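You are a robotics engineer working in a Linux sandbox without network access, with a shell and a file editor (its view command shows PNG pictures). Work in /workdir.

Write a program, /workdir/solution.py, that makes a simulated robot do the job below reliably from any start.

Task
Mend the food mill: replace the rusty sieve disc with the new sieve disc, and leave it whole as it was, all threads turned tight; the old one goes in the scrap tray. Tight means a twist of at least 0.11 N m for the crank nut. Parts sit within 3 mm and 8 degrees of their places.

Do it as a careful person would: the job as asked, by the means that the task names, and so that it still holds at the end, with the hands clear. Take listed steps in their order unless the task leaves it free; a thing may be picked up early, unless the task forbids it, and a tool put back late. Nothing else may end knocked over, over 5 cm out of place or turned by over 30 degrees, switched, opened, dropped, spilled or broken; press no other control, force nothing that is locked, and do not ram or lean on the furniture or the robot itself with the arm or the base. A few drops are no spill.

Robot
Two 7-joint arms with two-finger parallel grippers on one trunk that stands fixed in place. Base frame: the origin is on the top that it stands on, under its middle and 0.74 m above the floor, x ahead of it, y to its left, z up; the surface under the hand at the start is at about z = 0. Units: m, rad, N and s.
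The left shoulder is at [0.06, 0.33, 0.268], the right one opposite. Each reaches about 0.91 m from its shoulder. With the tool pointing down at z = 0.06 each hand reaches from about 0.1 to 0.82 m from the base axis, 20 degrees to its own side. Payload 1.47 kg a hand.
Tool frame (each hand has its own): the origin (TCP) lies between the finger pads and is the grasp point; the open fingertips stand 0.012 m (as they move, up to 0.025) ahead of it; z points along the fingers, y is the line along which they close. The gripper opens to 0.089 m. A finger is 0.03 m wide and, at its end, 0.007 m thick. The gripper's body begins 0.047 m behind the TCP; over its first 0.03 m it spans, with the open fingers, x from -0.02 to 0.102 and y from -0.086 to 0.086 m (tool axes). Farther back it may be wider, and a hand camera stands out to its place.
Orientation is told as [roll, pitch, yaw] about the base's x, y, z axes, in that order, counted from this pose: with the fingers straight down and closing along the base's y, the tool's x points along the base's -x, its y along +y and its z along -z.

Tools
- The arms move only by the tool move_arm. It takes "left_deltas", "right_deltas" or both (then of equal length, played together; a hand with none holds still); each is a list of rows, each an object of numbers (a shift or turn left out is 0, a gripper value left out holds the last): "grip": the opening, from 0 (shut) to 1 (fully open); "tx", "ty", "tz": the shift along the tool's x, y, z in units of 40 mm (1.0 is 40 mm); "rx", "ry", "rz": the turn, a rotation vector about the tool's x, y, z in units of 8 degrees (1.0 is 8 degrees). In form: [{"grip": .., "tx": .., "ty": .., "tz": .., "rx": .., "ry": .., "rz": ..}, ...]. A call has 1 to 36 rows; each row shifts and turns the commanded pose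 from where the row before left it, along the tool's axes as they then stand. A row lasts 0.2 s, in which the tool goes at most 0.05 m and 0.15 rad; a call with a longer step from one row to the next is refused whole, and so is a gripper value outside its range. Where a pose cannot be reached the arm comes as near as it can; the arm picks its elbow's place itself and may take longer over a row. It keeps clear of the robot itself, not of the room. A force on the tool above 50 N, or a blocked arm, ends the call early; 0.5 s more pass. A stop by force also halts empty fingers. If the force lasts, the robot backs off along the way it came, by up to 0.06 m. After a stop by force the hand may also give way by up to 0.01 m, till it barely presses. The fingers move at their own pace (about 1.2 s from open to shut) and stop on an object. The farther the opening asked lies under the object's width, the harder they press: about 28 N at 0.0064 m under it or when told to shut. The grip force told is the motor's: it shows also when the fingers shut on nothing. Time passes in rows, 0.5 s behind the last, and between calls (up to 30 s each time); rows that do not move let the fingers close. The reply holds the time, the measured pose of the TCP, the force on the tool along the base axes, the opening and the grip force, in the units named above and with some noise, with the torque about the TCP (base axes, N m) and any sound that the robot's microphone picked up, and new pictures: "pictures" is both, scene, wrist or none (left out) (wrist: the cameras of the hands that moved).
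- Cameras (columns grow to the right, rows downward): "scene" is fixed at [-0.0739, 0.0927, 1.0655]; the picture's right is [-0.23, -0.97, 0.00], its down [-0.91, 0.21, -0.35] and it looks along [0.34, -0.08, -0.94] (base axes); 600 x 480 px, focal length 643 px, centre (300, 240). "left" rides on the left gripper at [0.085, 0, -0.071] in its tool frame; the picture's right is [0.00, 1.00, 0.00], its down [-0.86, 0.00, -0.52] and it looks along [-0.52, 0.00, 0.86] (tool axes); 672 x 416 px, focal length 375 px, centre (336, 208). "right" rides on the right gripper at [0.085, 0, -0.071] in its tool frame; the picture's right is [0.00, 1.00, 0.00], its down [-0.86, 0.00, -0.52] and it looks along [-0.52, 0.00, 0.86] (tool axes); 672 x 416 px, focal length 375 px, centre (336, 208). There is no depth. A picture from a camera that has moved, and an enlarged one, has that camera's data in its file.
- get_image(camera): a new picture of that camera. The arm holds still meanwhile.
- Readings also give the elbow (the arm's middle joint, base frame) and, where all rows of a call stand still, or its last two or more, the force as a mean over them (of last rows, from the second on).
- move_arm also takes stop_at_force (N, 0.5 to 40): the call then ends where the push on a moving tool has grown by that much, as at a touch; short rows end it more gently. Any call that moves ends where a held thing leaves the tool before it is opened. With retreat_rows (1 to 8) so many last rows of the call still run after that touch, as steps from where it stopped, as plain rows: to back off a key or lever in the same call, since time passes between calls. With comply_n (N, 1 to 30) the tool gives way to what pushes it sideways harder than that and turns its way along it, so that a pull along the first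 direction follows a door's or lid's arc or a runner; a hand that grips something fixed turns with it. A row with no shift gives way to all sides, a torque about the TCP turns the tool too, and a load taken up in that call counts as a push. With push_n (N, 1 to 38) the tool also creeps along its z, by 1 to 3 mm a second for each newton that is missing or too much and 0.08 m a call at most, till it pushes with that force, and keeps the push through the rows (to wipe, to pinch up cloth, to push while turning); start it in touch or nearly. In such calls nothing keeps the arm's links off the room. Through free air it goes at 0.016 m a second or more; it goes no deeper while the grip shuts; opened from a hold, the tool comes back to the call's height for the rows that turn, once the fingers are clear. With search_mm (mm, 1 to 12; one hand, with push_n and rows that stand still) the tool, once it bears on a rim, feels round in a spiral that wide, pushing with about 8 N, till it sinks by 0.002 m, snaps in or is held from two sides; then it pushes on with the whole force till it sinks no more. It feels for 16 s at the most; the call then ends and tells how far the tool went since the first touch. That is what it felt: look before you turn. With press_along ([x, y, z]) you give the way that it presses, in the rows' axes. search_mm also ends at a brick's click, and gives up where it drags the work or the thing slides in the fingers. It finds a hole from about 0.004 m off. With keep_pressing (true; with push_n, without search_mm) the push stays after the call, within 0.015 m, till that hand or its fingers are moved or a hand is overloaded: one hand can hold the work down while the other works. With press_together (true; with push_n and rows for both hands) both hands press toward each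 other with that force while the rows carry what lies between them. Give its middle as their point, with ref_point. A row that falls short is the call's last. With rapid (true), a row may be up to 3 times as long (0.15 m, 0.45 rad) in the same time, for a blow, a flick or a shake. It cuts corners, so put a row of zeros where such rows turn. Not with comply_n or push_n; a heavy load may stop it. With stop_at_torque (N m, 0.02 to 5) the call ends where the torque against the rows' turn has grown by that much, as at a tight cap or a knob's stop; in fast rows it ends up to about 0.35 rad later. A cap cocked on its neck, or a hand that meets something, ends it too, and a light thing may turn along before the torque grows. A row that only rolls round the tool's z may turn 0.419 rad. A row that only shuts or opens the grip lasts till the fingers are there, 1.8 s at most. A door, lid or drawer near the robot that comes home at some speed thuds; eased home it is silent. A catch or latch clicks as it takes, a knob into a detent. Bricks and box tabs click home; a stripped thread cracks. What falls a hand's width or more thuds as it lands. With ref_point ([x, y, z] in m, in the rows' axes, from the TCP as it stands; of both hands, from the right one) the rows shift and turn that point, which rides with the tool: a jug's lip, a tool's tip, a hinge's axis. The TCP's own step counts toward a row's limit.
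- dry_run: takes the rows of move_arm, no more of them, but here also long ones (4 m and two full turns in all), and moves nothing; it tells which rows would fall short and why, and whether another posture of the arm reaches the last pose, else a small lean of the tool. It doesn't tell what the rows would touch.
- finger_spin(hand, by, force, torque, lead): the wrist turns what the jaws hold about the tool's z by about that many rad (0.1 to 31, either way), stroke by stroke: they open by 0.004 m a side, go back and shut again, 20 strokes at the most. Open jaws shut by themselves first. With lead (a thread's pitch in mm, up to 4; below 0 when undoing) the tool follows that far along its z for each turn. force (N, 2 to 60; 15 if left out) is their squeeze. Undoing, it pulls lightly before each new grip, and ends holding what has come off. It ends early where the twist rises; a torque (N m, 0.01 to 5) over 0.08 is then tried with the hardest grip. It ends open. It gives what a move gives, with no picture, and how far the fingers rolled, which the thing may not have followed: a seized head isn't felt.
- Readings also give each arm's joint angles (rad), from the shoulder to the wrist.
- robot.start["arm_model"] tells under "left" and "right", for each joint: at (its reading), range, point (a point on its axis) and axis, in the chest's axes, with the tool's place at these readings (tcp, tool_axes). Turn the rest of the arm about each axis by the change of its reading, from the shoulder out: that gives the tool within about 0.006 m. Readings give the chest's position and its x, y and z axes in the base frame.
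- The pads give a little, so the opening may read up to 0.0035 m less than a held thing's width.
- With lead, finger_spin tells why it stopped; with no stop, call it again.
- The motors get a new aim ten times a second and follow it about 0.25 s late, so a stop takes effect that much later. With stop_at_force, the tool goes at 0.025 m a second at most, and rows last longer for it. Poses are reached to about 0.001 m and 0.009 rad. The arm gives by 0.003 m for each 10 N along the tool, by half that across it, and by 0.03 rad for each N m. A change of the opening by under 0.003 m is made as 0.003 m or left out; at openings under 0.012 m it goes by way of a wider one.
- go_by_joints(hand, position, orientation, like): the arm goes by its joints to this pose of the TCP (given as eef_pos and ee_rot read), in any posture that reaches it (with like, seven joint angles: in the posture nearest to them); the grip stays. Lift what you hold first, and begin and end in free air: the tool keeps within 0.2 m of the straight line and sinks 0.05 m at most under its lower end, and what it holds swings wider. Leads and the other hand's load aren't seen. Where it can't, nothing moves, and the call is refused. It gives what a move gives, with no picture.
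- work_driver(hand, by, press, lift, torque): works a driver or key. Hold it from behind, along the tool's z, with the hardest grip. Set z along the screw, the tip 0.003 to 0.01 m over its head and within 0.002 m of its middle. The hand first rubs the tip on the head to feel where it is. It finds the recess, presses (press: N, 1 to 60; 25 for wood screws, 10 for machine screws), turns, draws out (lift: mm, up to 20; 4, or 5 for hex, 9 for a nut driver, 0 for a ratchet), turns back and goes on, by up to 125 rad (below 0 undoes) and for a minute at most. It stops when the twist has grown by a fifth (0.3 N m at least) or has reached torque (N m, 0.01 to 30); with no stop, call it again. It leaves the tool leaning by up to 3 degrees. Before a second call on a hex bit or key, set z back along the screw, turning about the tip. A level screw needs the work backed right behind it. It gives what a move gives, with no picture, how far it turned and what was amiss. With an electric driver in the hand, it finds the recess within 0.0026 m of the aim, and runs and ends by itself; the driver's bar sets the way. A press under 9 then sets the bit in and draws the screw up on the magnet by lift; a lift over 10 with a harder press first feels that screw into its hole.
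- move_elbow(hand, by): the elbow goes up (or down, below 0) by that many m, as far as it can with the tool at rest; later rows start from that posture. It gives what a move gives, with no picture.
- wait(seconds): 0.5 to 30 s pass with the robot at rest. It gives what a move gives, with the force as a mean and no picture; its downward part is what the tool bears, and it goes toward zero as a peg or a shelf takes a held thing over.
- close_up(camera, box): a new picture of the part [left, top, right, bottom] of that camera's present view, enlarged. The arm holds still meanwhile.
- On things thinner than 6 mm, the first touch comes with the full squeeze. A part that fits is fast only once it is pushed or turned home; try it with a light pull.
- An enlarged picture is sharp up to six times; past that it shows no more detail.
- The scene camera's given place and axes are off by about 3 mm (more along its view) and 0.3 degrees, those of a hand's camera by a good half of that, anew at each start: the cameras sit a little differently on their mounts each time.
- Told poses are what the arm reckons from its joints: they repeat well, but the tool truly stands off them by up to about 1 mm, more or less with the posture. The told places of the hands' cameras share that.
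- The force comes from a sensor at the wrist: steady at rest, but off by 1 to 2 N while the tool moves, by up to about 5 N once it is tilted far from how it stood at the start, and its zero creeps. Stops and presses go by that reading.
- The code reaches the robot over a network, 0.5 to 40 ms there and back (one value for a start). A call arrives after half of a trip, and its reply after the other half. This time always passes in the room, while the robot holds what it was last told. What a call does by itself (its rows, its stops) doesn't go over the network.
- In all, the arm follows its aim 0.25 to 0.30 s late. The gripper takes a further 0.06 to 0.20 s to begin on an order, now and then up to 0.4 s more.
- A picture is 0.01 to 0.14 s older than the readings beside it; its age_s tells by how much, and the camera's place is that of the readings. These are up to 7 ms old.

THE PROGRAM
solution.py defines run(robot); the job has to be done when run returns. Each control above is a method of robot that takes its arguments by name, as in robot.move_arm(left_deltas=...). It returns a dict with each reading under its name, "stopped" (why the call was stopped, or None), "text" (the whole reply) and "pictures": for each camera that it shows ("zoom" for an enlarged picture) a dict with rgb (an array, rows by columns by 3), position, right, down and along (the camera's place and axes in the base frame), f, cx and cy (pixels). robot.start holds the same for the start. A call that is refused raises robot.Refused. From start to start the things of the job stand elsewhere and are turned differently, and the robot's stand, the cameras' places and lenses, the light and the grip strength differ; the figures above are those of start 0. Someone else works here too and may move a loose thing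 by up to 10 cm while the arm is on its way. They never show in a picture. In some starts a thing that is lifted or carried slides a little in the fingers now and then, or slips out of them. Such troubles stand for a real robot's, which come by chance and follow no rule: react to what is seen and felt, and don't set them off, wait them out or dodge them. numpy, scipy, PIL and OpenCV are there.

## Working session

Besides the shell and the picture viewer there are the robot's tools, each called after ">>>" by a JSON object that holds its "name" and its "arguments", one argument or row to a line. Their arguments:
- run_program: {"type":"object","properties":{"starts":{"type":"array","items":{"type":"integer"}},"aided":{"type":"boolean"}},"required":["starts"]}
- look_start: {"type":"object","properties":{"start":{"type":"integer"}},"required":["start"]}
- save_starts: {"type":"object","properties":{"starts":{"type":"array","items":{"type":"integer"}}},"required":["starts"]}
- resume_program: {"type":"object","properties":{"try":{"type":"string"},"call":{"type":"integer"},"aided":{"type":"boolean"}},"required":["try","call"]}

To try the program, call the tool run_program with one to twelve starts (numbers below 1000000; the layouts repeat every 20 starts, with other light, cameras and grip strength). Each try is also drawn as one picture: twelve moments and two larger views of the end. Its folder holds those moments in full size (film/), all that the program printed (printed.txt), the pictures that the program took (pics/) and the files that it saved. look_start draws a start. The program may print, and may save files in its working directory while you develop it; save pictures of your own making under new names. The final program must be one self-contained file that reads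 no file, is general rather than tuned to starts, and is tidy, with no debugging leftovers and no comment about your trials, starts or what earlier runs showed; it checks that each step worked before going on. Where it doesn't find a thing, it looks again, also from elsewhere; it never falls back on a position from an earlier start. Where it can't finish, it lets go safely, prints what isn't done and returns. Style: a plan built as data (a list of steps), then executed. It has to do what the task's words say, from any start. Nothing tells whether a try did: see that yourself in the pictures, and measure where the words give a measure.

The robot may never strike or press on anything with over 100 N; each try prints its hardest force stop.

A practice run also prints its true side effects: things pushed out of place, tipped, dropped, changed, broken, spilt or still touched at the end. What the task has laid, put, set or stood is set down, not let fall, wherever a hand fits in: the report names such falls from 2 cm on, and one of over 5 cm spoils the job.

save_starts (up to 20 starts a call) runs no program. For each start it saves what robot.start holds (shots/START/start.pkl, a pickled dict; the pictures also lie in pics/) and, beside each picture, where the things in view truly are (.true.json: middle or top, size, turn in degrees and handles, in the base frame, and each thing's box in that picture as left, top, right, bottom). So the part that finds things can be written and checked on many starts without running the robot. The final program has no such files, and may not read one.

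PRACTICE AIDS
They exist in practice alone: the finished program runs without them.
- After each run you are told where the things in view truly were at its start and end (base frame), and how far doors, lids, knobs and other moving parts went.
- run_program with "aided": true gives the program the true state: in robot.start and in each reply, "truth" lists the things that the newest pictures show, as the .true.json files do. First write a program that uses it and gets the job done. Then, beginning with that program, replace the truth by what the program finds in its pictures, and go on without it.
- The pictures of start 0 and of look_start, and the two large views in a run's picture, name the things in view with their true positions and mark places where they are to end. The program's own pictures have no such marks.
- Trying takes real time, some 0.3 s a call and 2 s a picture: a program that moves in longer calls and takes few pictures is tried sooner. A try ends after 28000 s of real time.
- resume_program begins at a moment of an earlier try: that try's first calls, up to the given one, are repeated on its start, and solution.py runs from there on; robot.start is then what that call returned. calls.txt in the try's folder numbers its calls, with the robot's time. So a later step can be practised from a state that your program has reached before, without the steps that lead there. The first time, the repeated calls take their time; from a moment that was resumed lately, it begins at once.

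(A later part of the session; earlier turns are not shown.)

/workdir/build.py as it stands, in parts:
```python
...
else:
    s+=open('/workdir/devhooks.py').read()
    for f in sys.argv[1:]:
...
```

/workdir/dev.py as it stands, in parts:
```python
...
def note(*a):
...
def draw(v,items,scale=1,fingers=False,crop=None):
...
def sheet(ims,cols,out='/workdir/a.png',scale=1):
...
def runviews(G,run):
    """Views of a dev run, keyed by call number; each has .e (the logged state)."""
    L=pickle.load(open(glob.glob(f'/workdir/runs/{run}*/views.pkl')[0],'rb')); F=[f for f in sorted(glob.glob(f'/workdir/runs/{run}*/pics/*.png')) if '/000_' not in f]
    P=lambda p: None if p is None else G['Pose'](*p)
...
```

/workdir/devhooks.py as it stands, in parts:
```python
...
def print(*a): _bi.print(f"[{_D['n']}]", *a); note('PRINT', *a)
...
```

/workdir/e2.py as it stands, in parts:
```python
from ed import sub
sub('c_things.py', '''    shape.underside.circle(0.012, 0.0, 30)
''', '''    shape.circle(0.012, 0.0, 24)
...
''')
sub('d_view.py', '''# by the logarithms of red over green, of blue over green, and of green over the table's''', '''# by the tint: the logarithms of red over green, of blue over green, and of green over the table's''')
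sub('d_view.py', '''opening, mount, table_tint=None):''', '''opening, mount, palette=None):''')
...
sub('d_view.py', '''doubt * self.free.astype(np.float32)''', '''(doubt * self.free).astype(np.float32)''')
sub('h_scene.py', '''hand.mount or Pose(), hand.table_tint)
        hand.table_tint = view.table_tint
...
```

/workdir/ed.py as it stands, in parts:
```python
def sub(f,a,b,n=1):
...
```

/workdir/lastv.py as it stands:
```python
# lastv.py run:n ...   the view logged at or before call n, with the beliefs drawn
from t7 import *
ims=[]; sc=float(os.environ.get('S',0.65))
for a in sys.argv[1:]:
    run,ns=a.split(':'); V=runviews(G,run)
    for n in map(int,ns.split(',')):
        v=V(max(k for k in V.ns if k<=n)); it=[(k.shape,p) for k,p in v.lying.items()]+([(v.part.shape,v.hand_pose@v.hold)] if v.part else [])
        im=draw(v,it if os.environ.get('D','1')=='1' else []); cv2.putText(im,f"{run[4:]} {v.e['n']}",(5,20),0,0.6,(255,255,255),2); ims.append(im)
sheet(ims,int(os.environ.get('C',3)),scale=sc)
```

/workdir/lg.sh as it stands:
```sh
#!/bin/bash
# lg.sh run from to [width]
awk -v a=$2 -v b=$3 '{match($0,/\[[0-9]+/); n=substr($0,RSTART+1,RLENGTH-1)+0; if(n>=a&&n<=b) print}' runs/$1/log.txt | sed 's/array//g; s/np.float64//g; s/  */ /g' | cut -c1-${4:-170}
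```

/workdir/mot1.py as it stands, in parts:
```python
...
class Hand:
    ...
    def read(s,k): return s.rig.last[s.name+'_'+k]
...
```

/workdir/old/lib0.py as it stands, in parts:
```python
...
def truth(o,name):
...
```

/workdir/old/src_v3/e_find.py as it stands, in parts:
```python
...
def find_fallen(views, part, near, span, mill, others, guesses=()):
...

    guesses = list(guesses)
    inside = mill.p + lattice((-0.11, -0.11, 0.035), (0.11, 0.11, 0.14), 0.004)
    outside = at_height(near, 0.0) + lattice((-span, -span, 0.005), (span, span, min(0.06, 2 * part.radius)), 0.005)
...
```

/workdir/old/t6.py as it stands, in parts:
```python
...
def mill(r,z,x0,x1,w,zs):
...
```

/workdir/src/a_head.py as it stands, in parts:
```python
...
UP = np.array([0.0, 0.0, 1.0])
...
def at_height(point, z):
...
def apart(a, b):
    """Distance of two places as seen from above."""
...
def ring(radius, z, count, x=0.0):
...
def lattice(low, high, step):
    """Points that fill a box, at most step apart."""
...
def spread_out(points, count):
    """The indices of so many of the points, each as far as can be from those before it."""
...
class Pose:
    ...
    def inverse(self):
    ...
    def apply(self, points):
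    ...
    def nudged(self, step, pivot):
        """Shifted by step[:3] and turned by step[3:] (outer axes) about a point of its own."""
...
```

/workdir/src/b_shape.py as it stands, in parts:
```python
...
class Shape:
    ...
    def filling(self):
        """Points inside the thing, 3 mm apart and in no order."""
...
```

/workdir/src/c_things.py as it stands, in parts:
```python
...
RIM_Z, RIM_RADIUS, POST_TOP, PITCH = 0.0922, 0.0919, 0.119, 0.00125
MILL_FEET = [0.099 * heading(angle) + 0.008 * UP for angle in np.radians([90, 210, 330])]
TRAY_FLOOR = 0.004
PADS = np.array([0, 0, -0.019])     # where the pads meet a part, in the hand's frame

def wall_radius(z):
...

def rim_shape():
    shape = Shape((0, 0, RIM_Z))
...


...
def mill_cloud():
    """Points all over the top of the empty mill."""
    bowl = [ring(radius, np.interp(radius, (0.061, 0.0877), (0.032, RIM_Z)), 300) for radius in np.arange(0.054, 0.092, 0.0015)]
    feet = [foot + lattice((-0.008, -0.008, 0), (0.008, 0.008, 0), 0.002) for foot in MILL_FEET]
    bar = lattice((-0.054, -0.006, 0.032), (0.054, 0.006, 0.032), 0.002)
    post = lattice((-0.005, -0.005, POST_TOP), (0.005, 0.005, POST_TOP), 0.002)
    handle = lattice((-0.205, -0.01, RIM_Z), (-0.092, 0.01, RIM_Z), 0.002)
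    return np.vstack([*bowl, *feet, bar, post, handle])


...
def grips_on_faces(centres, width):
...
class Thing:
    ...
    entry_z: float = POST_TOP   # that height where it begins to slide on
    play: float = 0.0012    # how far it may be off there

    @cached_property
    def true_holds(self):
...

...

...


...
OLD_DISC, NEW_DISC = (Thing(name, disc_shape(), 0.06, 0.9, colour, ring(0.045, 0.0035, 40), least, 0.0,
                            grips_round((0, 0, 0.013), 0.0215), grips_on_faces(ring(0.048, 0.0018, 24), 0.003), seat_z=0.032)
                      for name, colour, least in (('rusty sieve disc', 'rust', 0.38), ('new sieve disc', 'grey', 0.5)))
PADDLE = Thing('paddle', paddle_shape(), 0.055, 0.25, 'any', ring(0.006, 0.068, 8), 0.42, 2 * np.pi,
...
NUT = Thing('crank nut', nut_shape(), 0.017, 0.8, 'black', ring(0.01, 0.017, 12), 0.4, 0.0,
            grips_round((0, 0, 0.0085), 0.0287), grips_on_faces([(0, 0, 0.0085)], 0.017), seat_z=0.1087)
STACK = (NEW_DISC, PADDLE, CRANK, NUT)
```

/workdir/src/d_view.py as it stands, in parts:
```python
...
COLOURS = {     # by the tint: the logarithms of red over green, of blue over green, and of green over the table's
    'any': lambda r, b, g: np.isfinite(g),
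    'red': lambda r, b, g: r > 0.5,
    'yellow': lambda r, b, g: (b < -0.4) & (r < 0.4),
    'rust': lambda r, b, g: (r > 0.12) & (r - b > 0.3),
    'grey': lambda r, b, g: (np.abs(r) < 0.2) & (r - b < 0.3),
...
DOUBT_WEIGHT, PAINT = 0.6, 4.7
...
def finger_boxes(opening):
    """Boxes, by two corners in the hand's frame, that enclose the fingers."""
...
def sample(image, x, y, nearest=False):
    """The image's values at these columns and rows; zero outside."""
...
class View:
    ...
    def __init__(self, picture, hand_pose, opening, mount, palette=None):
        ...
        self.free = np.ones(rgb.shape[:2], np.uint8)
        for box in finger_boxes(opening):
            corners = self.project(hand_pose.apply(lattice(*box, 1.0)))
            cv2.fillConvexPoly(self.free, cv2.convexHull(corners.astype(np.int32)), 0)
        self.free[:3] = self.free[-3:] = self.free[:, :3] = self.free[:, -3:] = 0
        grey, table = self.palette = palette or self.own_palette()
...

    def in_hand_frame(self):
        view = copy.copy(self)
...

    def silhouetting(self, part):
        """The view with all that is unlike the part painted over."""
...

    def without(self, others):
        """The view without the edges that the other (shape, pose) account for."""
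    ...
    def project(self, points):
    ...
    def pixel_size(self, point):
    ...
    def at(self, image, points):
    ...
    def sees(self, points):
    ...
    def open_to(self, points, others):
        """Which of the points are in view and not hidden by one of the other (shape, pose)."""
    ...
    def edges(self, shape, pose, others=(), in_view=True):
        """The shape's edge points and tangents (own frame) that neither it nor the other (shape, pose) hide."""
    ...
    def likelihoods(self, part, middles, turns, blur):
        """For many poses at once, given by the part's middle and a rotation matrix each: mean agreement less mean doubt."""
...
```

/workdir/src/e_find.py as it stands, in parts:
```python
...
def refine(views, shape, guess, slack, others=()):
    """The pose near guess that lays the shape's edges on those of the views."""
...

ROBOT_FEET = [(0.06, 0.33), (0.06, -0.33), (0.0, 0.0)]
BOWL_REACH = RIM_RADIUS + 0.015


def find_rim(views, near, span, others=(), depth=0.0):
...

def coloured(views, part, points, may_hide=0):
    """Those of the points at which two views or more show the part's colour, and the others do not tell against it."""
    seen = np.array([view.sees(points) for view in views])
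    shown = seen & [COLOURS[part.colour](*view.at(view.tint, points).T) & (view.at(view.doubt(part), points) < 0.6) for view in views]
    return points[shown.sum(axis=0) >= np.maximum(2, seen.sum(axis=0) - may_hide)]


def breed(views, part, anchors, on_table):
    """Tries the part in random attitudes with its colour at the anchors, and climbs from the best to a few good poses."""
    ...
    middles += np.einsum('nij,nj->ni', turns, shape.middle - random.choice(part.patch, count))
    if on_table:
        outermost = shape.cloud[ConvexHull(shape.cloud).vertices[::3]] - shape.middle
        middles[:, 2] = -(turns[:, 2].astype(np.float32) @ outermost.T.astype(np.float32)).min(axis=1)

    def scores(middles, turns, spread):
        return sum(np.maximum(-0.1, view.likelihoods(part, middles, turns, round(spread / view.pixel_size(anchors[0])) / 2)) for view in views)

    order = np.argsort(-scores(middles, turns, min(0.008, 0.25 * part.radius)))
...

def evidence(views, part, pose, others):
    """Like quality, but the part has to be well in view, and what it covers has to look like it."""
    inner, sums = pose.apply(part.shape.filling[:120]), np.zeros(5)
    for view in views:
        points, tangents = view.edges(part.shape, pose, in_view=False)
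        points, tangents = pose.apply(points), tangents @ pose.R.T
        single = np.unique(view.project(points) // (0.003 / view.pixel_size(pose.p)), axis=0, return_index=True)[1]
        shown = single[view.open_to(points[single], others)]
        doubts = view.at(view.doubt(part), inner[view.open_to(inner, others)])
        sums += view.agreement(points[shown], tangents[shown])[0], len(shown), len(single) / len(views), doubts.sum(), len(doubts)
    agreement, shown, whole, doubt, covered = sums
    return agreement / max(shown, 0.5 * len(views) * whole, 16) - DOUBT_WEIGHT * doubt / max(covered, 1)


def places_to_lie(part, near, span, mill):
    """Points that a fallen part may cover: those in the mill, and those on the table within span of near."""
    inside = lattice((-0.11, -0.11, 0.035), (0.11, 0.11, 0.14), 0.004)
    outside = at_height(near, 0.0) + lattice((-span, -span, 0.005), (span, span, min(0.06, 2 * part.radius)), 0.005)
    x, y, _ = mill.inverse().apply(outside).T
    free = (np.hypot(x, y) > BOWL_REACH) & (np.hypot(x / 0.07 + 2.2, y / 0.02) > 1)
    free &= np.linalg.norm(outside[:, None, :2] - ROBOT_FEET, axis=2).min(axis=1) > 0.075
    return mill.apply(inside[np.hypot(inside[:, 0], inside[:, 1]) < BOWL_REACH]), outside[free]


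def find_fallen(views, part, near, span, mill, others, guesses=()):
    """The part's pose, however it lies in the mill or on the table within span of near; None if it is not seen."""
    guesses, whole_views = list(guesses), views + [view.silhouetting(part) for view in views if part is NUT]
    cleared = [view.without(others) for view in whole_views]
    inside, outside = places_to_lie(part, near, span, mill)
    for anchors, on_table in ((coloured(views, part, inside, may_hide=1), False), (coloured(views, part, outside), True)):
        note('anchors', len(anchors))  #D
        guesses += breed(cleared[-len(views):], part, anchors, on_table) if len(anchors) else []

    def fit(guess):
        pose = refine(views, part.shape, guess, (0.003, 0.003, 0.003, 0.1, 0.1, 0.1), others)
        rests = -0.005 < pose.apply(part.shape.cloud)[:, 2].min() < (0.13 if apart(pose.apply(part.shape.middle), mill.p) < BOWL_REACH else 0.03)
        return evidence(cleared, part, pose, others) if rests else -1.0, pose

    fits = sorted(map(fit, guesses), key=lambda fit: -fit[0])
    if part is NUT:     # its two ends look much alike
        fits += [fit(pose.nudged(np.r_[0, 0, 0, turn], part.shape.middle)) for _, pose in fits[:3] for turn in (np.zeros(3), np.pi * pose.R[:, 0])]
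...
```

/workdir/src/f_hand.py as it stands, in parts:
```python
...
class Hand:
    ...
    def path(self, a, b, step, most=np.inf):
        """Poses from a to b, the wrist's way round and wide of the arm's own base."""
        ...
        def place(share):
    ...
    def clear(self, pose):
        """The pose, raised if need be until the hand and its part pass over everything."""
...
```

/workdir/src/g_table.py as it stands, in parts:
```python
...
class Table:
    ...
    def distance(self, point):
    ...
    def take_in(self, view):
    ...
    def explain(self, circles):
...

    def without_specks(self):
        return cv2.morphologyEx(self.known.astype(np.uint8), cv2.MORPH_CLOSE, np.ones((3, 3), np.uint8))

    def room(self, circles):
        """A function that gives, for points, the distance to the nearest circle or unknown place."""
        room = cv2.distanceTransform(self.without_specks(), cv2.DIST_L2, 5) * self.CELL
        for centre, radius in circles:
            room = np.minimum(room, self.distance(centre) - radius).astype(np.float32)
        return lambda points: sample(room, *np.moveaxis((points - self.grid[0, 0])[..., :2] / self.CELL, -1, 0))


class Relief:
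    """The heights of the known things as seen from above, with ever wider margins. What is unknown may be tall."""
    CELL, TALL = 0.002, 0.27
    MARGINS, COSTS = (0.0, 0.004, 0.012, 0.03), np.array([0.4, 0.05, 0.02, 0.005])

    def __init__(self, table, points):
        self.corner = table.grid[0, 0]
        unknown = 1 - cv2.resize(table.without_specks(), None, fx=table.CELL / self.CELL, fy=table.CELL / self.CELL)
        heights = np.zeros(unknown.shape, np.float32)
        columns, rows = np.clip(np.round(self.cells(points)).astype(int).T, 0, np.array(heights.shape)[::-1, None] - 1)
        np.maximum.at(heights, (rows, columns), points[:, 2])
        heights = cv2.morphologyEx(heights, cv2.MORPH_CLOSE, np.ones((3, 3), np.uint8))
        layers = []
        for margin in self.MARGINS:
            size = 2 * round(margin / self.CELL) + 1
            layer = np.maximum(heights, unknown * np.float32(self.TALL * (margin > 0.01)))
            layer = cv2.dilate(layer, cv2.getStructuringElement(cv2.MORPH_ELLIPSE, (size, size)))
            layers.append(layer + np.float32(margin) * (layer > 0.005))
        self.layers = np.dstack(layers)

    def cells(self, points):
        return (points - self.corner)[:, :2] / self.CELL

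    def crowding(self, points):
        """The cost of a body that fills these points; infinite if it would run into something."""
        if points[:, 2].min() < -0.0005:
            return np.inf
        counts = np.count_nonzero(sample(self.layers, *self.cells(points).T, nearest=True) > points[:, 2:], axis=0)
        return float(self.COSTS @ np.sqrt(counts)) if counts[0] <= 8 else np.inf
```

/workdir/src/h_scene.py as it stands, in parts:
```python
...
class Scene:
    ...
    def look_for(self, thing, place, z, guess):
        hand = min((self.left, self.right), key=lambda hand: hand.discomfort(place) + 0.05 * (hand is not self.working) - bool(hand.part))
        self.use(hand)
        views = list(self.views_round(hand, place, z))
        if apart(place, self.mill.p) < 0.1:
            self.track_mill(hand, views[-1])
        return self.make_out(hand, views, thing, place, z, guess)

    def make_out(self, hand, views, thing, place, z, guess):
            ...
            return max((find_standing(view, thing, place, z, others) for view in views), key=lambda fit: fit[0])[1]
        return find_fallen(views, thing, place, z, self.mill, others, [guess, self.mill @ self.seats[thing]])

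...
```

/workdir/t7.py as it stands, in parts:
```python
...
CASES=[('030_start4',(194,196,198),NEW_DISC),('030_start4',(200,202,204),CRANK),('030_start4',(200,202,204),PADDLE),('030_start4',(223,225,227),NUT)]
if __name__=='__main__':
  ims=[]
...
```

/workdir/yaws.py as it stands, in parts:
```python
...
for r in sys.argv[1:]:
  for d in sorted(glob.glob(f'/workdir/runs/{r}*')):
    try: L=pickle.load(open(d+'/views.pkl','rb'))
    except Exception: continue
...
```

```bash
cd /workdir
cp -r src old/src_v4; cat > e1.py <<'E'
from ed import sub
# ---- masking what is not over the table
sub('d_view.py','''    def silhouetting(self, part):''','''    def kept_to(self, ground):
        """The view without the pixels that do not look towards this ground: the floor, and tall things that stand by."""
        rows, columns = np.indices(self.free.shape)
        rays = np.dstack([columns - self.centre[0], rows - self.centre[1], np.full(rows.shape, self.f)]) @ self.camera.R.T
        view = copy.copy(self)
        view.free, view._fields = self.free * ground(self.camera.p + rays * self.camera.p[2] / np.maximum(-rays[..., 2:], 1.0)), {}
        return view

    def silhouetting(self, part):''')
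sub('g_table.py','''    def without_specks(self):
        return cv2.morphologyEx(self.known.astype(np.uint8), cv2.MORPH_CLOSE, np.ones((3, 3), np.uint8))
''','''    def without_gaps(self, width=0.03):
        size = round(width / self.CELL)
        return cv2.morphologyEx(self.known.astype(np.uint8), cv2.MORPH_CLOSE, cv2.getStructuringElement(cv2.MORPH_ELLIPSE, (size, size)))

    def lookup(self, image):
        return lambda points: sample(image, *np.moveaxis((points - self.grid[0, 0])[..., :2] / self.CELL, -1, 0))

    def ground(self):
        """A function that tells of points whether a part could lie there."""
        return self.lookup(self.without_gaps(0.13))
''')
sub('g_table.py','''cv2.distanceTransform(self.without_specks(), cv2.DIST_L2, 5)''','cv2.distanceTransform(self.without_gaps(), cv2.DIST_L2, 5)')
sub('g_table.py','''        return lambda points: sample(room, *np.moveaxis((points - self.grid[0, 0])[..., :2] / self.CELL, -1, 0))
''','''        return self.lookup(room)
''')
sub('g_table.py','cv2.getStructuringElement(cv2.MORPH_ELLIPSE, (size, size)))\n\n    def lookup','np.ones((size, size), np.uint8))\n\n    def lookup')
s=open('src/g_table.py').read(); i=s.index('class Relief')
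open('src/g_table.py','w').write(s[:i]+'''class Relief:
    """The tops and bottoms of the known things, with ever wider margins. What is unknown may be tall."""
    CELL, TALL = 0.002, 0.27
    MARGINS, COSTS = (0.0, 0.004, 0.012, 0.03), np.array([0.4, 0.05, 0.02, 0.005])

    def __init__(self, table, points):
        self.corner = table.grid[0, 0]
        unknown = cv2.resize(table.without_gaps(), None, fx=table.CELL / self.CELL, fy=table.CELL / self.CELL) == 0
        columns, rows = np.clip(np.round(self.cells(points)).astype(int).T, 0, np.array(unknown.shape)[::-1, None] - 1)
        self.tops, self.bottoms = [], []
        for way, layers in ((1, self.tops), (-1, self.bottoms)):
            ends = np.full(unknown.shape, -1, np.float32)
            np.maximum.at(ends, (rows, columns), way * points[:, 2])
            ends = cv2.morphologyEx(ends, cv2.MORPH_CLOSE, np.ones((3, 3), np.uint8))
            for margin in self.MARGINS:
                size = 2 * round(margin / self.CELL) + 1
                layer = np.where(unknown & (margin > 0.01), np.float32(self.TALL), ends)
                layers.append(way * (cv2.dilate(layer, cv2.getStructuringElement(cv2.MORPH_ELLIPSE, (size, size))) + np.float32(margin)))
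        self.tops, self.bottoms = np.dstack(self.tops), np.dstack(self.bottoms) - np.float32(0.007)

    def cells(self, points):
        return (points - self.corner)[:, :2] / self.CELL

    def crowding(self, points):
        """The cost of a body that fills these points; infinite if it would run into something."""
        if points[:, 2].min() < -0.0005:
            return np.inf
        tops, bottoms = (sample(layers, *self.cells(points).T, nearest=True) for layers in (self.tops, self.bottoms))
        counts = np.count_nonzero((bottoms < points[:, 2:]) & (points[:, 2:] < tops), axis=0)
        return float(self.COSTS @ np.sqrt(counts)) if counts[0] <= 8 else np.inf


''')
sub('c_things.py','''    feet = [foot + lattice((-0.008, -0.008, 0), (0.008, 0.008, 0), 0.002) for foot in MILL_FEET]
''','''    feet = [foot + lattice((-0.008, -0.008, 0), (0.008, 0.008, 0), 0.002) for foot in MILL_FEET]
    legs = [np.linspace(foot, at_height(0.65 * foot, 0.04), 20) + offset for foot in MILL_FEET for offset in ring(0.002, 0.0, 6)]
''')
sub('c_things.py','''    post = lattice((-0.005, -0.005, POST_TOP), (0.005, 0.005, POST_TOP), 0.002)
    handle = lattice((-0.205, -0.01, RIM_Z), (-0.092, 0.01, RIM_Z), 0.002)
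    return np.vstack([*bowl, *feet, bar, post, handle])''','''    post = lattice((-0.005, -0.005, 0.032), (0.005, 0.005, POST_TOP), 0.002)
    handle = lattice((-0.205, -0.01, 0.072), (-0.092, 0.01, RIM_Z), 0.003)
    return np.vstack([*bowl, *feet, *legs, bar, post, handle])''')
sub('c_things.py','"""Points all over the top of the empty mill."""','"""Points all over the empty mill."""')
# ---- finder
sub('e_find.py','''def coloured(views, part, points, may_hide=0):
    """Those of the points at which two views or more show the part's colour, and the others do not tell against it."""
    seen = np.array([view.sees(points) for view in views])
    shown = seen & [COLOURS[part.colour](*view.at(view.tint, points).T) & (view.at(view.doubt(part), points) < 0.6) for view in views]
    return points[shown.sum(axis=0) >= np.maximum(2, seen.sum(axis=0) - may_hide)]
''','''def coloured(views, part, points, mill, may_hide):
    """Those of the points at which the views show the part's colour, if the mill's bowl does not hide them."""
    def through_bowl(eye):
        crossings = [points + np.clip((z - points[:, 2:]) / (eye[2] - points[:, 2:]), 0, 1) * (eye - points) for z in (0.035, 0.06, RIM_Z)]
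        inside = np.array([in_bowl(crossing - mill.p, 0.004) for crossing in crossings])
        return inside.any(axis=0) & ~(inside.all(axis=0) & in_bowl(points - mill.p, 0.004))

    hidden = np.array([through_bowl(view.camera.p) for view in views])
    seen = np.array([view.sees(points) for view in views]) & ~hidden
    shown = seen & [COLOURS[part.colour](*view.at(view.tint, points).T) & (view.at(view.doubt(part), points) < 0.6) for view in views]
    return points[shown.sum(axis=0) >= np.maximum(2 - hidden.any(axis=0), seen.sum(axis=0) - may_hide)]
''')
sub('c_things.py','''def rim_shape():''','''def in_bowl(points, margin):
    """Which of the points, counted from the foot of the mill's axis, lie in or over its bowl."""
    return (points[..., 2] > 0.03) & (np.hypot(points[..., 0], points[..., 1]) < wall_radius(points[..., 2]) + margin)


def rim_shape():''')
sub('e_find.py','''    if on_table:
        outermost = shape.cloud[ConvexHull(shape.cloud).vertices[::3]] - shape.middle
        middles[:, 2] = -(turns[:, 2].astype(np.float32) @ outermost.T.astype(np.float32)).min(axis=1)

    def scores(middles, turns, spread):
''','''    outermost = shape.cloud[ConvexHull(shape.cloud).vertices] - shape.middle
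    outermost = outermost[spread_out(outermost, 64)].astype(np.float32)

    def scores(middles, turns, spread):
        if on_table:
            middles[:, 2] = -(turns[:, 2].astype(np.float32) @ outermost.T).min(axis=1)
''')
s=open('src/e_find.py').read(); i=s.index('def evidence')
open('src/e_find.py','w').write(s[:i]+'''def evidence(views, part, pose, others):
    """Like quality, but the part has to be well in view and what it covers has to look like it; also the count of edges."""
    inner, sums = pose.apply(part.shape.filling[:120]), np.zeros(5)
    for view in views:
        points, tangents = view.edges(part.shape, pose, in_view=False)
        points, tangents = pose.apply(points), tangents @ pose.R.T
        single = np.unique(view.project(points) // (0.003 / view.pixel_size(pose.p)), axis=0, return_index=True)[1]
        shown = single[view.open_to(points[single], others)]
        doubts = view.at(view.doubt(part), inner[view.open_to(inner, others)])
        sums += view.agreement(points[shown], tangents[shown])[0], len(shown), len(single), doubts.sum(), len(doubts)
    agreement, shown, whole, doubt, covered = sums
    return agreement / max(shown, 0.45 * whole, 16) - DOUBT_WEIGHT * doubt / max(covered, 1), shown


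def places_to_lie(part, near, span, mill):
    """Points that a fallen part may cover: those in the mill, and those on the table within span of near."""
    inside = lattice((-0.11, -0.11, 0.035), (0.11, 0.11, 0.14), 0.004)
    inside = inside[in_bowl(inside, 0.015)]
    outside = at_height(near, 0.0) + lattice((-span, -span, 0.005), (span, span, min(0.06, 2 * part.radius)), 0.005)
    x, y, _ = mill.inverse().apply(outside).T
    free = ~in_bowl(outside - mill.p, 0.005) & (np.hypot(x / 0.07 + 2.2, y / 0.02) > 1)
    free &= np.linalg.norm(outside[:, None, :2] - ROBOT_FEET, axis=2).min(axis=1) > 0.075
    return mill.apply(inside), outside[free]


def find_fallen(views, part, near, span, mill, others, guesses=()):
    """The part's pose, however it lies in the mill or on the table within span of near; None if it is not seen."""
    guesses, least = list(guesses), 0.14 if part is NUT else 0.3
    cleared = [view.without(others) for view in views + [view.silhouetting(part) for view in views if part is NUT]]
    for points, on_table in zip(places_to_lie(part, near, span, mill), (False, True)):
        anchors = coloured(views, part, points, mill, may_hide=not on_table)
        note('anchors', len(anchors))  #D
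        guesses += breed(cleared[-len(views):], part, anchors, on_table) if len(anchors) else []

    def fit(guess):
        pose = refine(views, part.shape, guess, (0.003, 0.003, 0.002, 0.1, 0.1, 0.1), others)
        cloud = pose.apply(part.shape.cloud)
        rests = -0.005 < cloud[:, 2].min() < (0.13 if in_bowl(cloud - mill.p, -0.004).any() else 0.025)
        score, count = evidence(cleared, part, pose, others)
        note_fit(score, count, pose, rests)  #D
        return (score - least) * np.sqrt(count) if rests else -1.0, pose

    fits = sorted(map(fit, guesses), key=lambda fit: -fit[0])
    if not part.period:     # its two faces look much alike
        fits += [fit(pose.nudged(np.r_[0, 0, 0, turn], part.shape.middle * (part is NUT))) for _, pose in fits[:3] for turn in (np.zeros(3), np.pi * pose.R[:, 0])]
    merit, pose = max(fits, key=lambda fit: fit[0])
    note('fallen', part.name, note_fit(least))  #D
    return pose if merit > 0 else None


''')
sub('e_find.py','BOWL_REACH = RIM_RADIUS + 0.015\n','')
sub('h_scene.py','''        return find_fallen(views, thing,''','''        views = [view.kept_to(self.table.ground()) for view in views]
        return find_fallen(views, thing,''')
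sub('h_scene.py','''        self.use(hand)
        views = list(self.views_round(hand, place, z))
''','''        self.use(hand)
        outward = (place - self.mill.p) * (1, 1, 0)
        under_rim = 0.03 < np.linalg.norm(outward) < 0.16 and place[2] < 0.06 and not in_bowl(place - self.mill.p, 0.0)
        views = list(self.views_round(hand, self.mill.p + 0.17 * outward / np.linalg.norm(outward) if under_rim else place, z))
''')
E
python3 e1.py; cat >> devhooks.py <<'E'
_FITS = []
def note_fit(score, count=None, pose=None, rests=True):
    if pose is not None: return _FITS.append((score, count, pose)) if rests else None
    L = sorted(_FITS, key=lambda f: -(f[0] - score) * np.sqrt(f[1])); _FITS.clear(); out = []
    for s, c, p in L:
        if all(np.linalg.norm(p.p - q.p) > 0.008 or np.linalg.norm(p.R[:, 2] - q.R[:, 2]) > 0.5 for _, _, q in out): out.append((s, c, p))
    return ' '.join(f"{s:.2f}x{c:.0f}@({p.p[0]:.3f},{p.p[1]:.3f},{p.p[2]:.3f})/{np.degrees(p.tilt):.0f}" for s, c, p in out[:3])
E
cat > t9.py <<'E'
# offline test of find_fallen on every logged search:  t9.py [run-glob ...] [part=word] [max=N] [n=..] [cols=]
from t7 import *
import re, multiprocessing as mp
h=open('/workdir/devhooks.py').read(); exec(h[h.index('_FITS = []'):],G)
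NAME={t.name:t for t in TN}
def cases(runs):
    for r in runs:
        r,_,ns=r.partition(':')
        for d in sorted(glob.glob(f'/workdir/runs/{r}*' if not ns else f'/workdir/runs/{r}')):
            if not os.path.exists(d+'/views.pkl'): continue
            for m in re.finditer(r'\[(\d+) \d+s\] fallen (crank nut|crank|paddle|new sieve disc|rusty sieve disc)',open(d+'/log.txt').read()):
                if not ns or m[1] in ns.split(','): yield os.path.basename(d),int(m[1]),m[2]
LOG=[]
def scene(run,n):
    V=runviews(G,run); ns=[k for k in V.ns if k<=n]; vs=[V(k) for k in ns[-3:]]; v=vs[-1]
    job=Job(type('R',(),dict(start={}))); job.mill,job.fitted,job.lying=v.mill,v.fitted,v.lying
    for k in ns:
        if not V.E[k][0]['part']: job.table.take_in(V(k))
    job.table.explain(job.footprints()); return job,vs
def one(c):
    run,n,name=c; part=NAME[name]; job,vs=scene(run,n); job.forget(part)
    t=next((v.truth[TN[part]] for v in vs if TN[part] in v.truth),None); LOG.clear(); G['note']=lambda *a:LOG.append(a); t0=time.process_time()
    v=vs[-1]; z=v.hand_pose.p[2]
    pose=job.make_out(job.right,vs,part,v.hand_pose.p,z,v.mill@Pose(part.seat_z*UP))
    cl=None if pose is None else pose.apply(part.shape.cloud); mid=None if pose is None else (cl.min(0)+cl.max(0))/2
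    err=None if pose is None or t is None else np.linalg.norm(mid-t['centre'])*1e3
    txt=f"{run[:3]}_{run[9:]} {n} {name[:5]} z{z:.2f} d{t and round(apart(t['centre'],v.hand_pose.p),2)} t{t and t['tilt']} -> "+('none' if pose is None else f"err {err and round(err)}")+f" | {[a[1] for a in LOG if a[0]=='anchors']} {time.process_time()-t0:.0f}s "+[a for a in LOG if a[0]=='fallen'][-1][2]
    c=mid if pose is not None else np.array(t['centre'] if t else v.hand_pose.p)
    return txt,np.hstack([draw(u,[(part.shape,pose,others(v,part))],2 if part is NUT else 1,crop=(c,(220,220)))[::1] for u in vs]),pose and (pose.p,pose.R)
if __name__=='__main__':
    opt=dict(a.split('=') for a in sys.argv[1:] if '=' in a)
    C=[c for c in cases([a for a in sys.argv[1:] if '=' not in a]) if opt.get('part','') in c[2]]
    seen={}; C=[c for c in C if seen.setdefault(c[0],[]).append(0) or len(seen[c[0]])<=int(opt.get('max',99))]
    with mp.Pool(int(os.cpu_count())) as p: R=p.map(one,C,1)
    for k,r in enumerate(R): print(k,r[0][:int(opt.get('w',175))])
    sheet([r[1] for r in R],int(opt.get('cols',2)))
    old=pickle.load(open('found.pkl','rb')) if os.path.exists('found.pkl') else {}
    pickle.dump({**old,**{c:r[2] for c,r in zip(C,R)}},open('found.pkl','wb'))
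E
sed -i "s#runs/{run}\*/#runs/{run}/#g" dev.py; export OMP_NUM_THREADS=1 OPENBLAS_NUM_THREADS=1; python3 t9.py 036_start1:241,247 036_start8:365,107 036_start3:108,114,142,149,167,173,187,240,268 036_start5:105,148,164 036_start6:209,228,249,255 036_start9:83,338
```

```text
0 036_1 241 new s z0.24 d0.08 t0 -> err 16 | [33548, 6128] 7s 0.78x280@(0.253,-0.137,0.096)/180 0.73x339@(0.253,-0.137,0.091)/1 0.54x216@(0.068,-0.310,0.021)/172
1 036_1 247 new s z0.24 d0.0 t0 -> err 16 | [34373, 6697] 7s 0.79x336@(0.254,-0.137,0.096)/179 0.73x391@(0.253,-0.137,0.092)/0 0.61x271@(0.071,-0.321,0.021)/174
2 036_8 107 crank z0.24 d0.03 t78 -> err 3 | [0, 248] 3s 0.58x266@(0.193,0.016,0.017)/78 0.49x247@(0.191,0.011,0.029)/93 -0.02x92@(0.385,-0.196,0.094)/2
3 036_8 365 new s z0.24 dNone tNone -> err None | [30359, 5044] 6s 0.92x259@(0.280,-0.367,0.022)/179 0.62x266@(0.280,-0.367,0.018)/1 0.42x310@(0.386,-0.195,0.038)/175
4 036_3 108 crank z0.24 d0.11 t90 -> err 9 | [0, 148] 3s 0.56x201@(0.281,-0.123,0.025)/107 0.47x203@(0.285,-0.126,0.038)/111 0.38x225@(0.291,-0.146,0.066)/102
5 036_3 114 crank z0.24 d0.03 t90 -> err 23 | [1, 174] 5s 0.52x121@(0.286,-0.133,0.053)/99 0.51x105@(0.283,-0.122,0.025)/100 0.48x103@(0.284,-0.142,0.063)/97
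6 036_3 142 crank z0.24 d0.06 t90 -> err 3 | [15, 163] 5s 0.34x93@(0.280,-0.159,0.016)/93 0.27x87@(0.284,0.120,0.036)/64 0.26x102@(0.275,0.129,0.014)/59
7 036_3 149 crank z0.42 d0.06 t90 -> err 264 | [7, 60] 4s 0.44x248@(0.278,0.078,0.016)/79 0.42x263@(0.273,0.056,0.034)/84 0.39x280@(0.273,0.060,0.022)/81
8 036_3 167 crank z0.42 d0.19 t90 -> err 5 | [0, 132] 3s 0.57x245@(0.280,-0.156,0.022)/107 -0.02x143@(0.226,-0.089,0.091)/5
9 036_3 173 crank z0.24 d0.04 t90 -> err 4 | [17, 169] 4s 0.44x111@(0.280,-0.159,0.017)/91 0.26x157@(0.281,-0.160,0.027)/91 0.18x181@(0.240,-0.118,0.040)/68
10 036_3 187 crank z0.42 d0.37 t90 -> none | [0, 0] 0s 0.00x29@(0.224,-0.088,0.095)/2
11 036_3 240 crank z0.24 d0.04 t90 -> err 4 | [28, 197] 5s 0.46x112@(0.281,-0.159,0.017)/92 0.09x72@(0.213,-0.116,0.017)/108 0.14x156@(0.214,-0.111,0.048)/113
12 036_3 268 crank z0.24 d0.04 t90 -> err 3 | [20, 178] 4s 0.47x112@(0.280,-0.159,0.017)/91 0.21x165@(0.281,-0.161,0.026)/90 0.18x138@(0.277,-0.172,0.022)/77
13 036_5 105 crank z0.24 d0.04 t170 -> err 7 | [43, 2] 4s 0.63x299@(0.443,-0.065,0.060)/171 0.25x133@(0.328,0.066,0.072)/85 0.23x127@(0.326,0.074,0.069)/86
14 036_5 148 crank z0.24 d0.36 t165 -> err 552 | [10, 165] 5s 0.34x154@(0.295,0.083,0.051)/110 0.34x121@(0.606,-0.208,0.077)/109 0.33x131@(0.589,-0.194,0.082)/107
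15 036_5 164 crank z0.24 d0.34 t165 -> none | [0, 0] 0s 0.04x137@(0.396,-0.067,0.093)/1
16 036_6 209 paddl z0.24 d0.31 t114 -> none | [35612, 3392] 7s 0.20x98@(0.501,-0.271,0.042)/119 0.17x78@(0.493,-0.239,0.055)/123 0.17x100@(0.496,-0.264,0.046)/111
17 036_6 228 paddl z0.42 d0.64 t114 -> none | [33963, 11015] 7s 0.20x191@(0.491,-0.210,0.060)/146 0.09x207@(0.482,-0.261,0.050)/130 0.11x264@(0.471,-0.240,0.012)/28
18 036_6 249 paddl z0.42 d0.08 t114 -> err 25 | [82, 13592] 6s 0.50x328@(0.594,0.257,0.038)/114 0.42x304@(0.595,0.253,0.051)/130 0.14x71@(0.419,-0.069,0.098)/132
19 036_6 255 paddl z0.24 d0.03 t114 -> err 26 | [0, 3428] 3s 0.50x319@(0.593,0.256,0.039)/115 0.00x0@(0.331,-0.097,0.036)/0
20 036_9 83 crank z0.24 d0.13 t180 -> err 1 | [320, 266] 6s 0.46x402@(0.234,-0.231,0.019)/179 0.47x344@(0.238,-0.232,0.001)/16 0.00x0@(0.316,-0.068,0.098)/39
21 036_9 338 paddl z0.24 d0.15 t113 -> err 30 | [2289, 2455] 6s 0.64x203@(0.299,-0.490,0.038)/114 -0.00x14@(0.314,-0.070,0.036)/0 0.09x88@(0.267,-0.123,0.072)/113
```

```bash
cd /workdir; cat > e1.py <<'E'
from ed import sub
sub('d_view.py','''        for box in finger_boxes(opening):
            corners = self.project(hand_pose.apply(lattice(*box, 1.0)))
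            cv2.fillConvexPoly(self.free, cv2.convexHull(corners.astype(np.int32)), 0)
''','''        for box in finger_boxes(opening):
            self.blank(hand_pose, box)
''')
sub('d_view.py','''    def in_hand_frame(self):''','''    def blank(self, frame, box):
        corners = self.project(frame.apply(lattice(*box, 1.0)))
        cv2.fillConvexPoly(self.free, cv2.convexHull(corners.astype(np.int32)), 0)

    def in_hand_frame(self):''')
sub('d_view.py','''    def kept_to(self, ground):
        """The view without the pixels that do not look towards this ground: the floor, and tall things that stand by."""''',
'''    def kept_to(self, ground, mill):
        """The view without the mill's handle and without all that is not on this ground: the floor, and tall things."""''')
sub('d_view.py','''1.0)), {}
        return view''','''1.0)), {}
        view.blank(mill, HANDLE_BOX)
        return view''')
sub('h_scene.py','kept_to(self.table.ground())','kept_to(self.table.ground(), self.mill)')
sub('c_things.py','''TRAY_FLOOR = 0.004
''','''HANDLE_BOX = (-0.207, -0.012, 0.07), (-0.095, 0.012, 0.093)
TRAY_FLOOR = 0.004
ROBOT_FEET = [(0.06, 0.33), (0.06, -0.33), (0.0, 0.0)]
''')
sub('c_things.py','''    handle = lattice((-0.205, -0.01, 0.072), (-0.092, 0.01, RIM_Z), 0.003)
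    return np.vstack([*bowl, *feet, *legs, bar, post, handle])''','''    return np.vstack([*bowl, *feet, *legs, bar, post, lattice(*HANDLE_BOX, 0.003)])''')
sub('e_find.py','''ROBOT_FEET = [(0.06, 0.33), (0.06, -0.33), (0.0, 0.0)]


''','')
sub('g_table.py','return self.lookup(self.without_gaps(0.13))','return self.lookup(self.without_gaps(0.13) * np.all([self.distance(foot) > 0.085 for foot in ROBOT_FEET], axis=0))')
sub('e_find.py','''    inside = inside[in_bowl(inside, 0.015)]
''','')
sub('e_find.py','''    x, y, _ = mill.inverse().apply(outside).T
    free = ~in_bowl(outside - mill.p, 0.005) & (np.hypot(x / 0.07 + 2.2, y / 0.02) > 1)
    free &= np.linalg.norm(outside[:, None, :2] - ROBOT_FEET, axis=2).min(axis=1) > 0.075
    return mill.apply(inside), outside[free]
''','''    return mill.p + inside[in_bowl(inside, 0.015)], outside[~in_bowl(outside - mill.p, 0.005)]
''')
sub('e_find.py','''        return sum(np.maximum(-0.1, view.likelihoods(part, middles, turns, round(spread / view.pixel_size(anchors[0])) / 2)) for view in views)
''','''        found = [np.maximum(-0.1, view.likelihoods(part, middles, turns, round(spread / view.pixel_size(anchors[0])) / 2)) for view in views]
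        return np.mean(found, axis=0) - on_table * 0.5 * unsteadiness(middles[:, 2])
''')
sub('e_find.py','''def breed(''','''def unsteadiness(height):
    """How much it tells against a pose on the table that the part's middle is so high."""
    return 5 * np.maximum(0.0, height - 0.016)


def breed(''')
sub('e_find.py','''    guesses, least = list(guesses), 0.14 if part is NUT else 0.3
''','''    guesses = list(guesses)
''')
sub('e_find.py','''        rests = -0.005 < cloud[:, 2].min() < (0.13 if in_bowl(cloud - mill.p, -0.004).any() else 0.025)
        score, count = evidence(cleared, part, pose, others)
        note_fit(score, count, pose, rests)  #D
        return (score - least) * np.sqrt(count) if rests else -1.0, pose
''','''        score, count = evidence(cleared, part, pose, others)
        if not in_bowl(cloud - mill.p, -0.004).any():
            score -= unsteadiness(pose.apply(part.shape.middle)[2]) + 10 * max(0.0, cloud[:, 2].min() - 0.006)
        score -= 50 * max(0.0, -0.004 - cloud[:, 2].min()) + 0.06 * (pose.tilt > 2 and part is not NUT)
        note_fit(score, count, pose)  #D
        return (score - part.least_fallen) * count, pose
''')
sub('e_find.py','note_fit(least)','note_fit(part.least_fallen)')
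sub('c_things.py','''    play: float = 0.0012    # how far it may be off there
''','''    play: float = 0.0012    # how far it may be off there
    least_fallen: float = 0.28  # like least, for the evidence of how it has fallen
''')
sub('c_things.py','''grips_on_faces(ring(0.048, 0.0018, 24), 0.003), seat_z=0.032)''','''grips_on_faces(ring(0.048, 0.0018, 24), 0.003),
                            seat_z=0.032, least_fallen=least - 0.06)''')
sub('c_things.py','seat_z=0.1087)','seat_z=0.1087, least_fallen=0.14)')
E
python3 e1.py; sed -i 's/ \* np.sqrt(f\[1\])/ * f[1]/' devhooks.py; export OMP_NUM_THREADS=1 OPENBLAS_NUM_THREADS=1; python3 t9.py 036_start1:241,247 036_start8:365,107 036_start3:108,114,142,149,167,173,187,240,268 036_start5:105,148,164 036_start6:209,228,249,255 036_start9:83,338 w=150; python3 t9.py 036_start1 036_start8 036_start9 part=rusty w=150;
```

```text
0 036_1 241 new s z0.24 d0.08 t0 -> err 1 | [32798, 5737] 7s 0.72x334@(0.253,-0.137,0.092)/1 0.73x281@(0.253,-0.137,0.096)/180 0.36x293@(0.253,-0.136,0.
1 036_1 247 new s z0.24 d0.0 t0 -> err 2 | [31454, 5983] 7s 0.72x387@(0.253,-0.137,0.092)/0 0.73x335@(0.254,-0.137,0.096)/179 0.47x303@(0.254,-0.138,0.0
2 036_8 107 crank z0.24 d0.03 t78 -> err 4 | [0, 150] 3s 0.57x270@(0.193,0.016,0.017)/78 -0.02x92@(0.385,-0.196,0.094)/2
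3 036_8 365 new s z0.24 dNone tNone -> err None | [30035, 4868] 6s 0.86x260@(0.280,-0.367,0.022)/180 0.46x266@(0.280,-0.367,0.018)/1 0.36x309@(0.385,-0.
4 036_3 108 crank z0.24 d0.11 t90 -> err 9 | [0, 148] 3s 0.53x205@(0.281,-0.123,0.025)/107 -0.02x141@(0.217,-0.089,0.092)/2
5 036_3 114 crank z0.24 d0.03 t90 -> err 10 | [0, 129] 3s 0.54x110@(0.283,-0.121,0.022)/100 0.51x109@(0.284,-0.123,0.031)/100 0.44x112@(0.286,-0.129,0.0
6 036_3 142 crank z0.24 d0.06 t90 -> err 4 | [11, 114] 5s 0.34x88@(0.278,-0.159,0.019)/92 0.16x77@(0.217,-0.116,0.021)/105 0.17x184@(0.228,-0.111,0.044)
7 036_3 149 crank z0.42 d0.06 t90 -> err 27 | [7, 43] 4s 0.31x132@(0.280,-0.159,0.026)/88 0.31x108@(0.280,-0.160,0.018)/89 0.16x180@(0.249,-0.118,0.069)
8 036_3 167 crank z0.42 d0.19 t90 -> err 5 | [0, 132] 3s 0.57x240@(0.280,-0.156,0.021)/107 -0.02x143@(0.226,-0.089,0.091)/5
9 036_3 173 crank z0.24 d0.04 t90 -> err 4 | [16, 165] 5s 0.45x109@(0.280,-0.159,0.017)/91 0.11x84@(0.215,-0.116,0.017)/103 0.19x194@(0.240,-0.119,0.042
10 036_3 187 crank z0.42 d0.37 t90 -> none | [0, 0] 0s 0.00x29@(0.224,-0.088,0.095)/2
11 036_3 240 crank z0.24 d0.04 t90 -> err 4 | [19, 167] 5s 0.45x112@(0.281,-0.159,0.018)/91 0.16x77@(0.215,-0.114,0.021)/110 0.16x194@(0.236,-0.124,0.037
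12 036_3 268 crank z0.24 d0.04 t90 -> err 3 | [17, 169] 4s 0.47x111@(0.280,-0.159,0.017)/91 0.16x169@(0.277,-0.162,0.015)/41 0.00x324@(0.226,-0.088,0.094
13 036_5 105 crank z0.24 d0.04 t170 -> err 7 | [16, 0] 2s 0.56x296@(0.443,-0.065,0.058)/168 -0.01x312@(0.397,-0.066,0.094)/4
14 036_5 148 crank z0.24 d0.36 t165 -> err 292 | [0, 12] 2s 0.31x125@(0.634,-0.244,0.020)/105 0.26x128@(0.622,-0.236,0.020)/105 0.20x99@(0.648,-0.249,0.0
15 036_5 164 crank z0.24 d0.34 t165 -> none | [0, 0] 0s 0.04x137@(0.396,-0.067,0.093)/1
16 036_6 209 paddl z0.24 d0.31 t114 -> none | [35443, 2768] 7s 0.12x79@(0.506,-0.277,0.036)/111 0.10x107@(0.593,0.253,0.041)/109 0.09x98@(0.501,-0.271,0.
17 036_6 228 paddl z0.42 d0.64 t114 -> none | [33959, 11534] 7s 0.08x129@(0.513,-0.232,0.047)/125 0.03x156@(0.505,-0.237,0.051)/133 0.09x244@(0.484,-0.26
18 036_6 249 paddl z0.42 d0.08 t114 -> err 25 | [81, 13592] 5s 0.45x326@(0.594,0.257,0.038)/114 0.24x285@(0.599,0.255,0.050)/131 0.11x69@(0.405,-0.110,0.
19 036_6 255 paddl z0.24 d0.03 t114 -> err 25 | [0, 3428] 3s 0.45x313@(0.593,0.257,0.038)/113 0.00x0@(0.331,-0.097,0.036)/0
20 036_9 83 crank z0.24 d0.13 t180 -> err 1 | [319, 266] 6s 0.48x396@(0.234,-0.231,0.019)/179 0.47x342@(0.238,-0.232,0.000)/17 0.00x0@(0.319,-0.055,0.111
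21 036_9 338 paddl z0.24 d0.15 t113 -> err 30 | [2288, 2226] 6s 0.60x200@(0.299,-0.490,0.038)/114 -0.00x14@(0.314,-0.070,0.036)/0 0.09x77@(0.275,-0.127,0
0 036_1 164 rusty z0.24 d0.1 t45 -> err 9 | [7752, 385] 7s 0.51x334@(0.224,-0.023,0.069)/43 0.40x340@(0.222,-0.026,0.071)/135 -0.10x80@(0.289,0.301,0.04
1 036_1 170 rusty z0.24 d0.01 t45 -> err 9 | [10120, 119] 6s 0.59x363@(0.224,-0.023,0.069)/44 0.48x340@(0.223,-0.026,0.072)/135 0.06x91@(0.299,0.159,0.0
2 036_8 287 rusty z0.24 d0.06 t9 -> err 3 | [0, 4701] 3s 0.73x391@(0.315,0.087,0.014)/9 0.70x325@(0.315,0.088,0.018)/170 0.00x0@(0.386,-0.196,0.032)/0
3 036_8 293 rusty z0.24 d0.0 t9 -> err 3 | [0, 4920] 3s 0.74x382@(0.315,0.087,0.014)/9 0.69x334@(0.316,0.088,0.018)/170 -0.17x9@(0.386,-0.196,0.032)/180
4 036_9 238 rusty z0.24 d0.1 t17 -> err 8 | [15877, 752] 6s 0.72x322@(0.310,-0.037,0.109)/17 0.63x271@(0.311,-0.036,0.112)/163 0.36x264@(0.309,-0.039,0.
5 036_9 244 rusty z0.24 d0.0 t17 -> err 8 | [18503, 37] 5s 0.74x381@(0.310,-0.038,0.109)/17 0.64x323@(0.311,-0.037,0.112)/163 0.42x316@(0.310,-0.035,0.1
```

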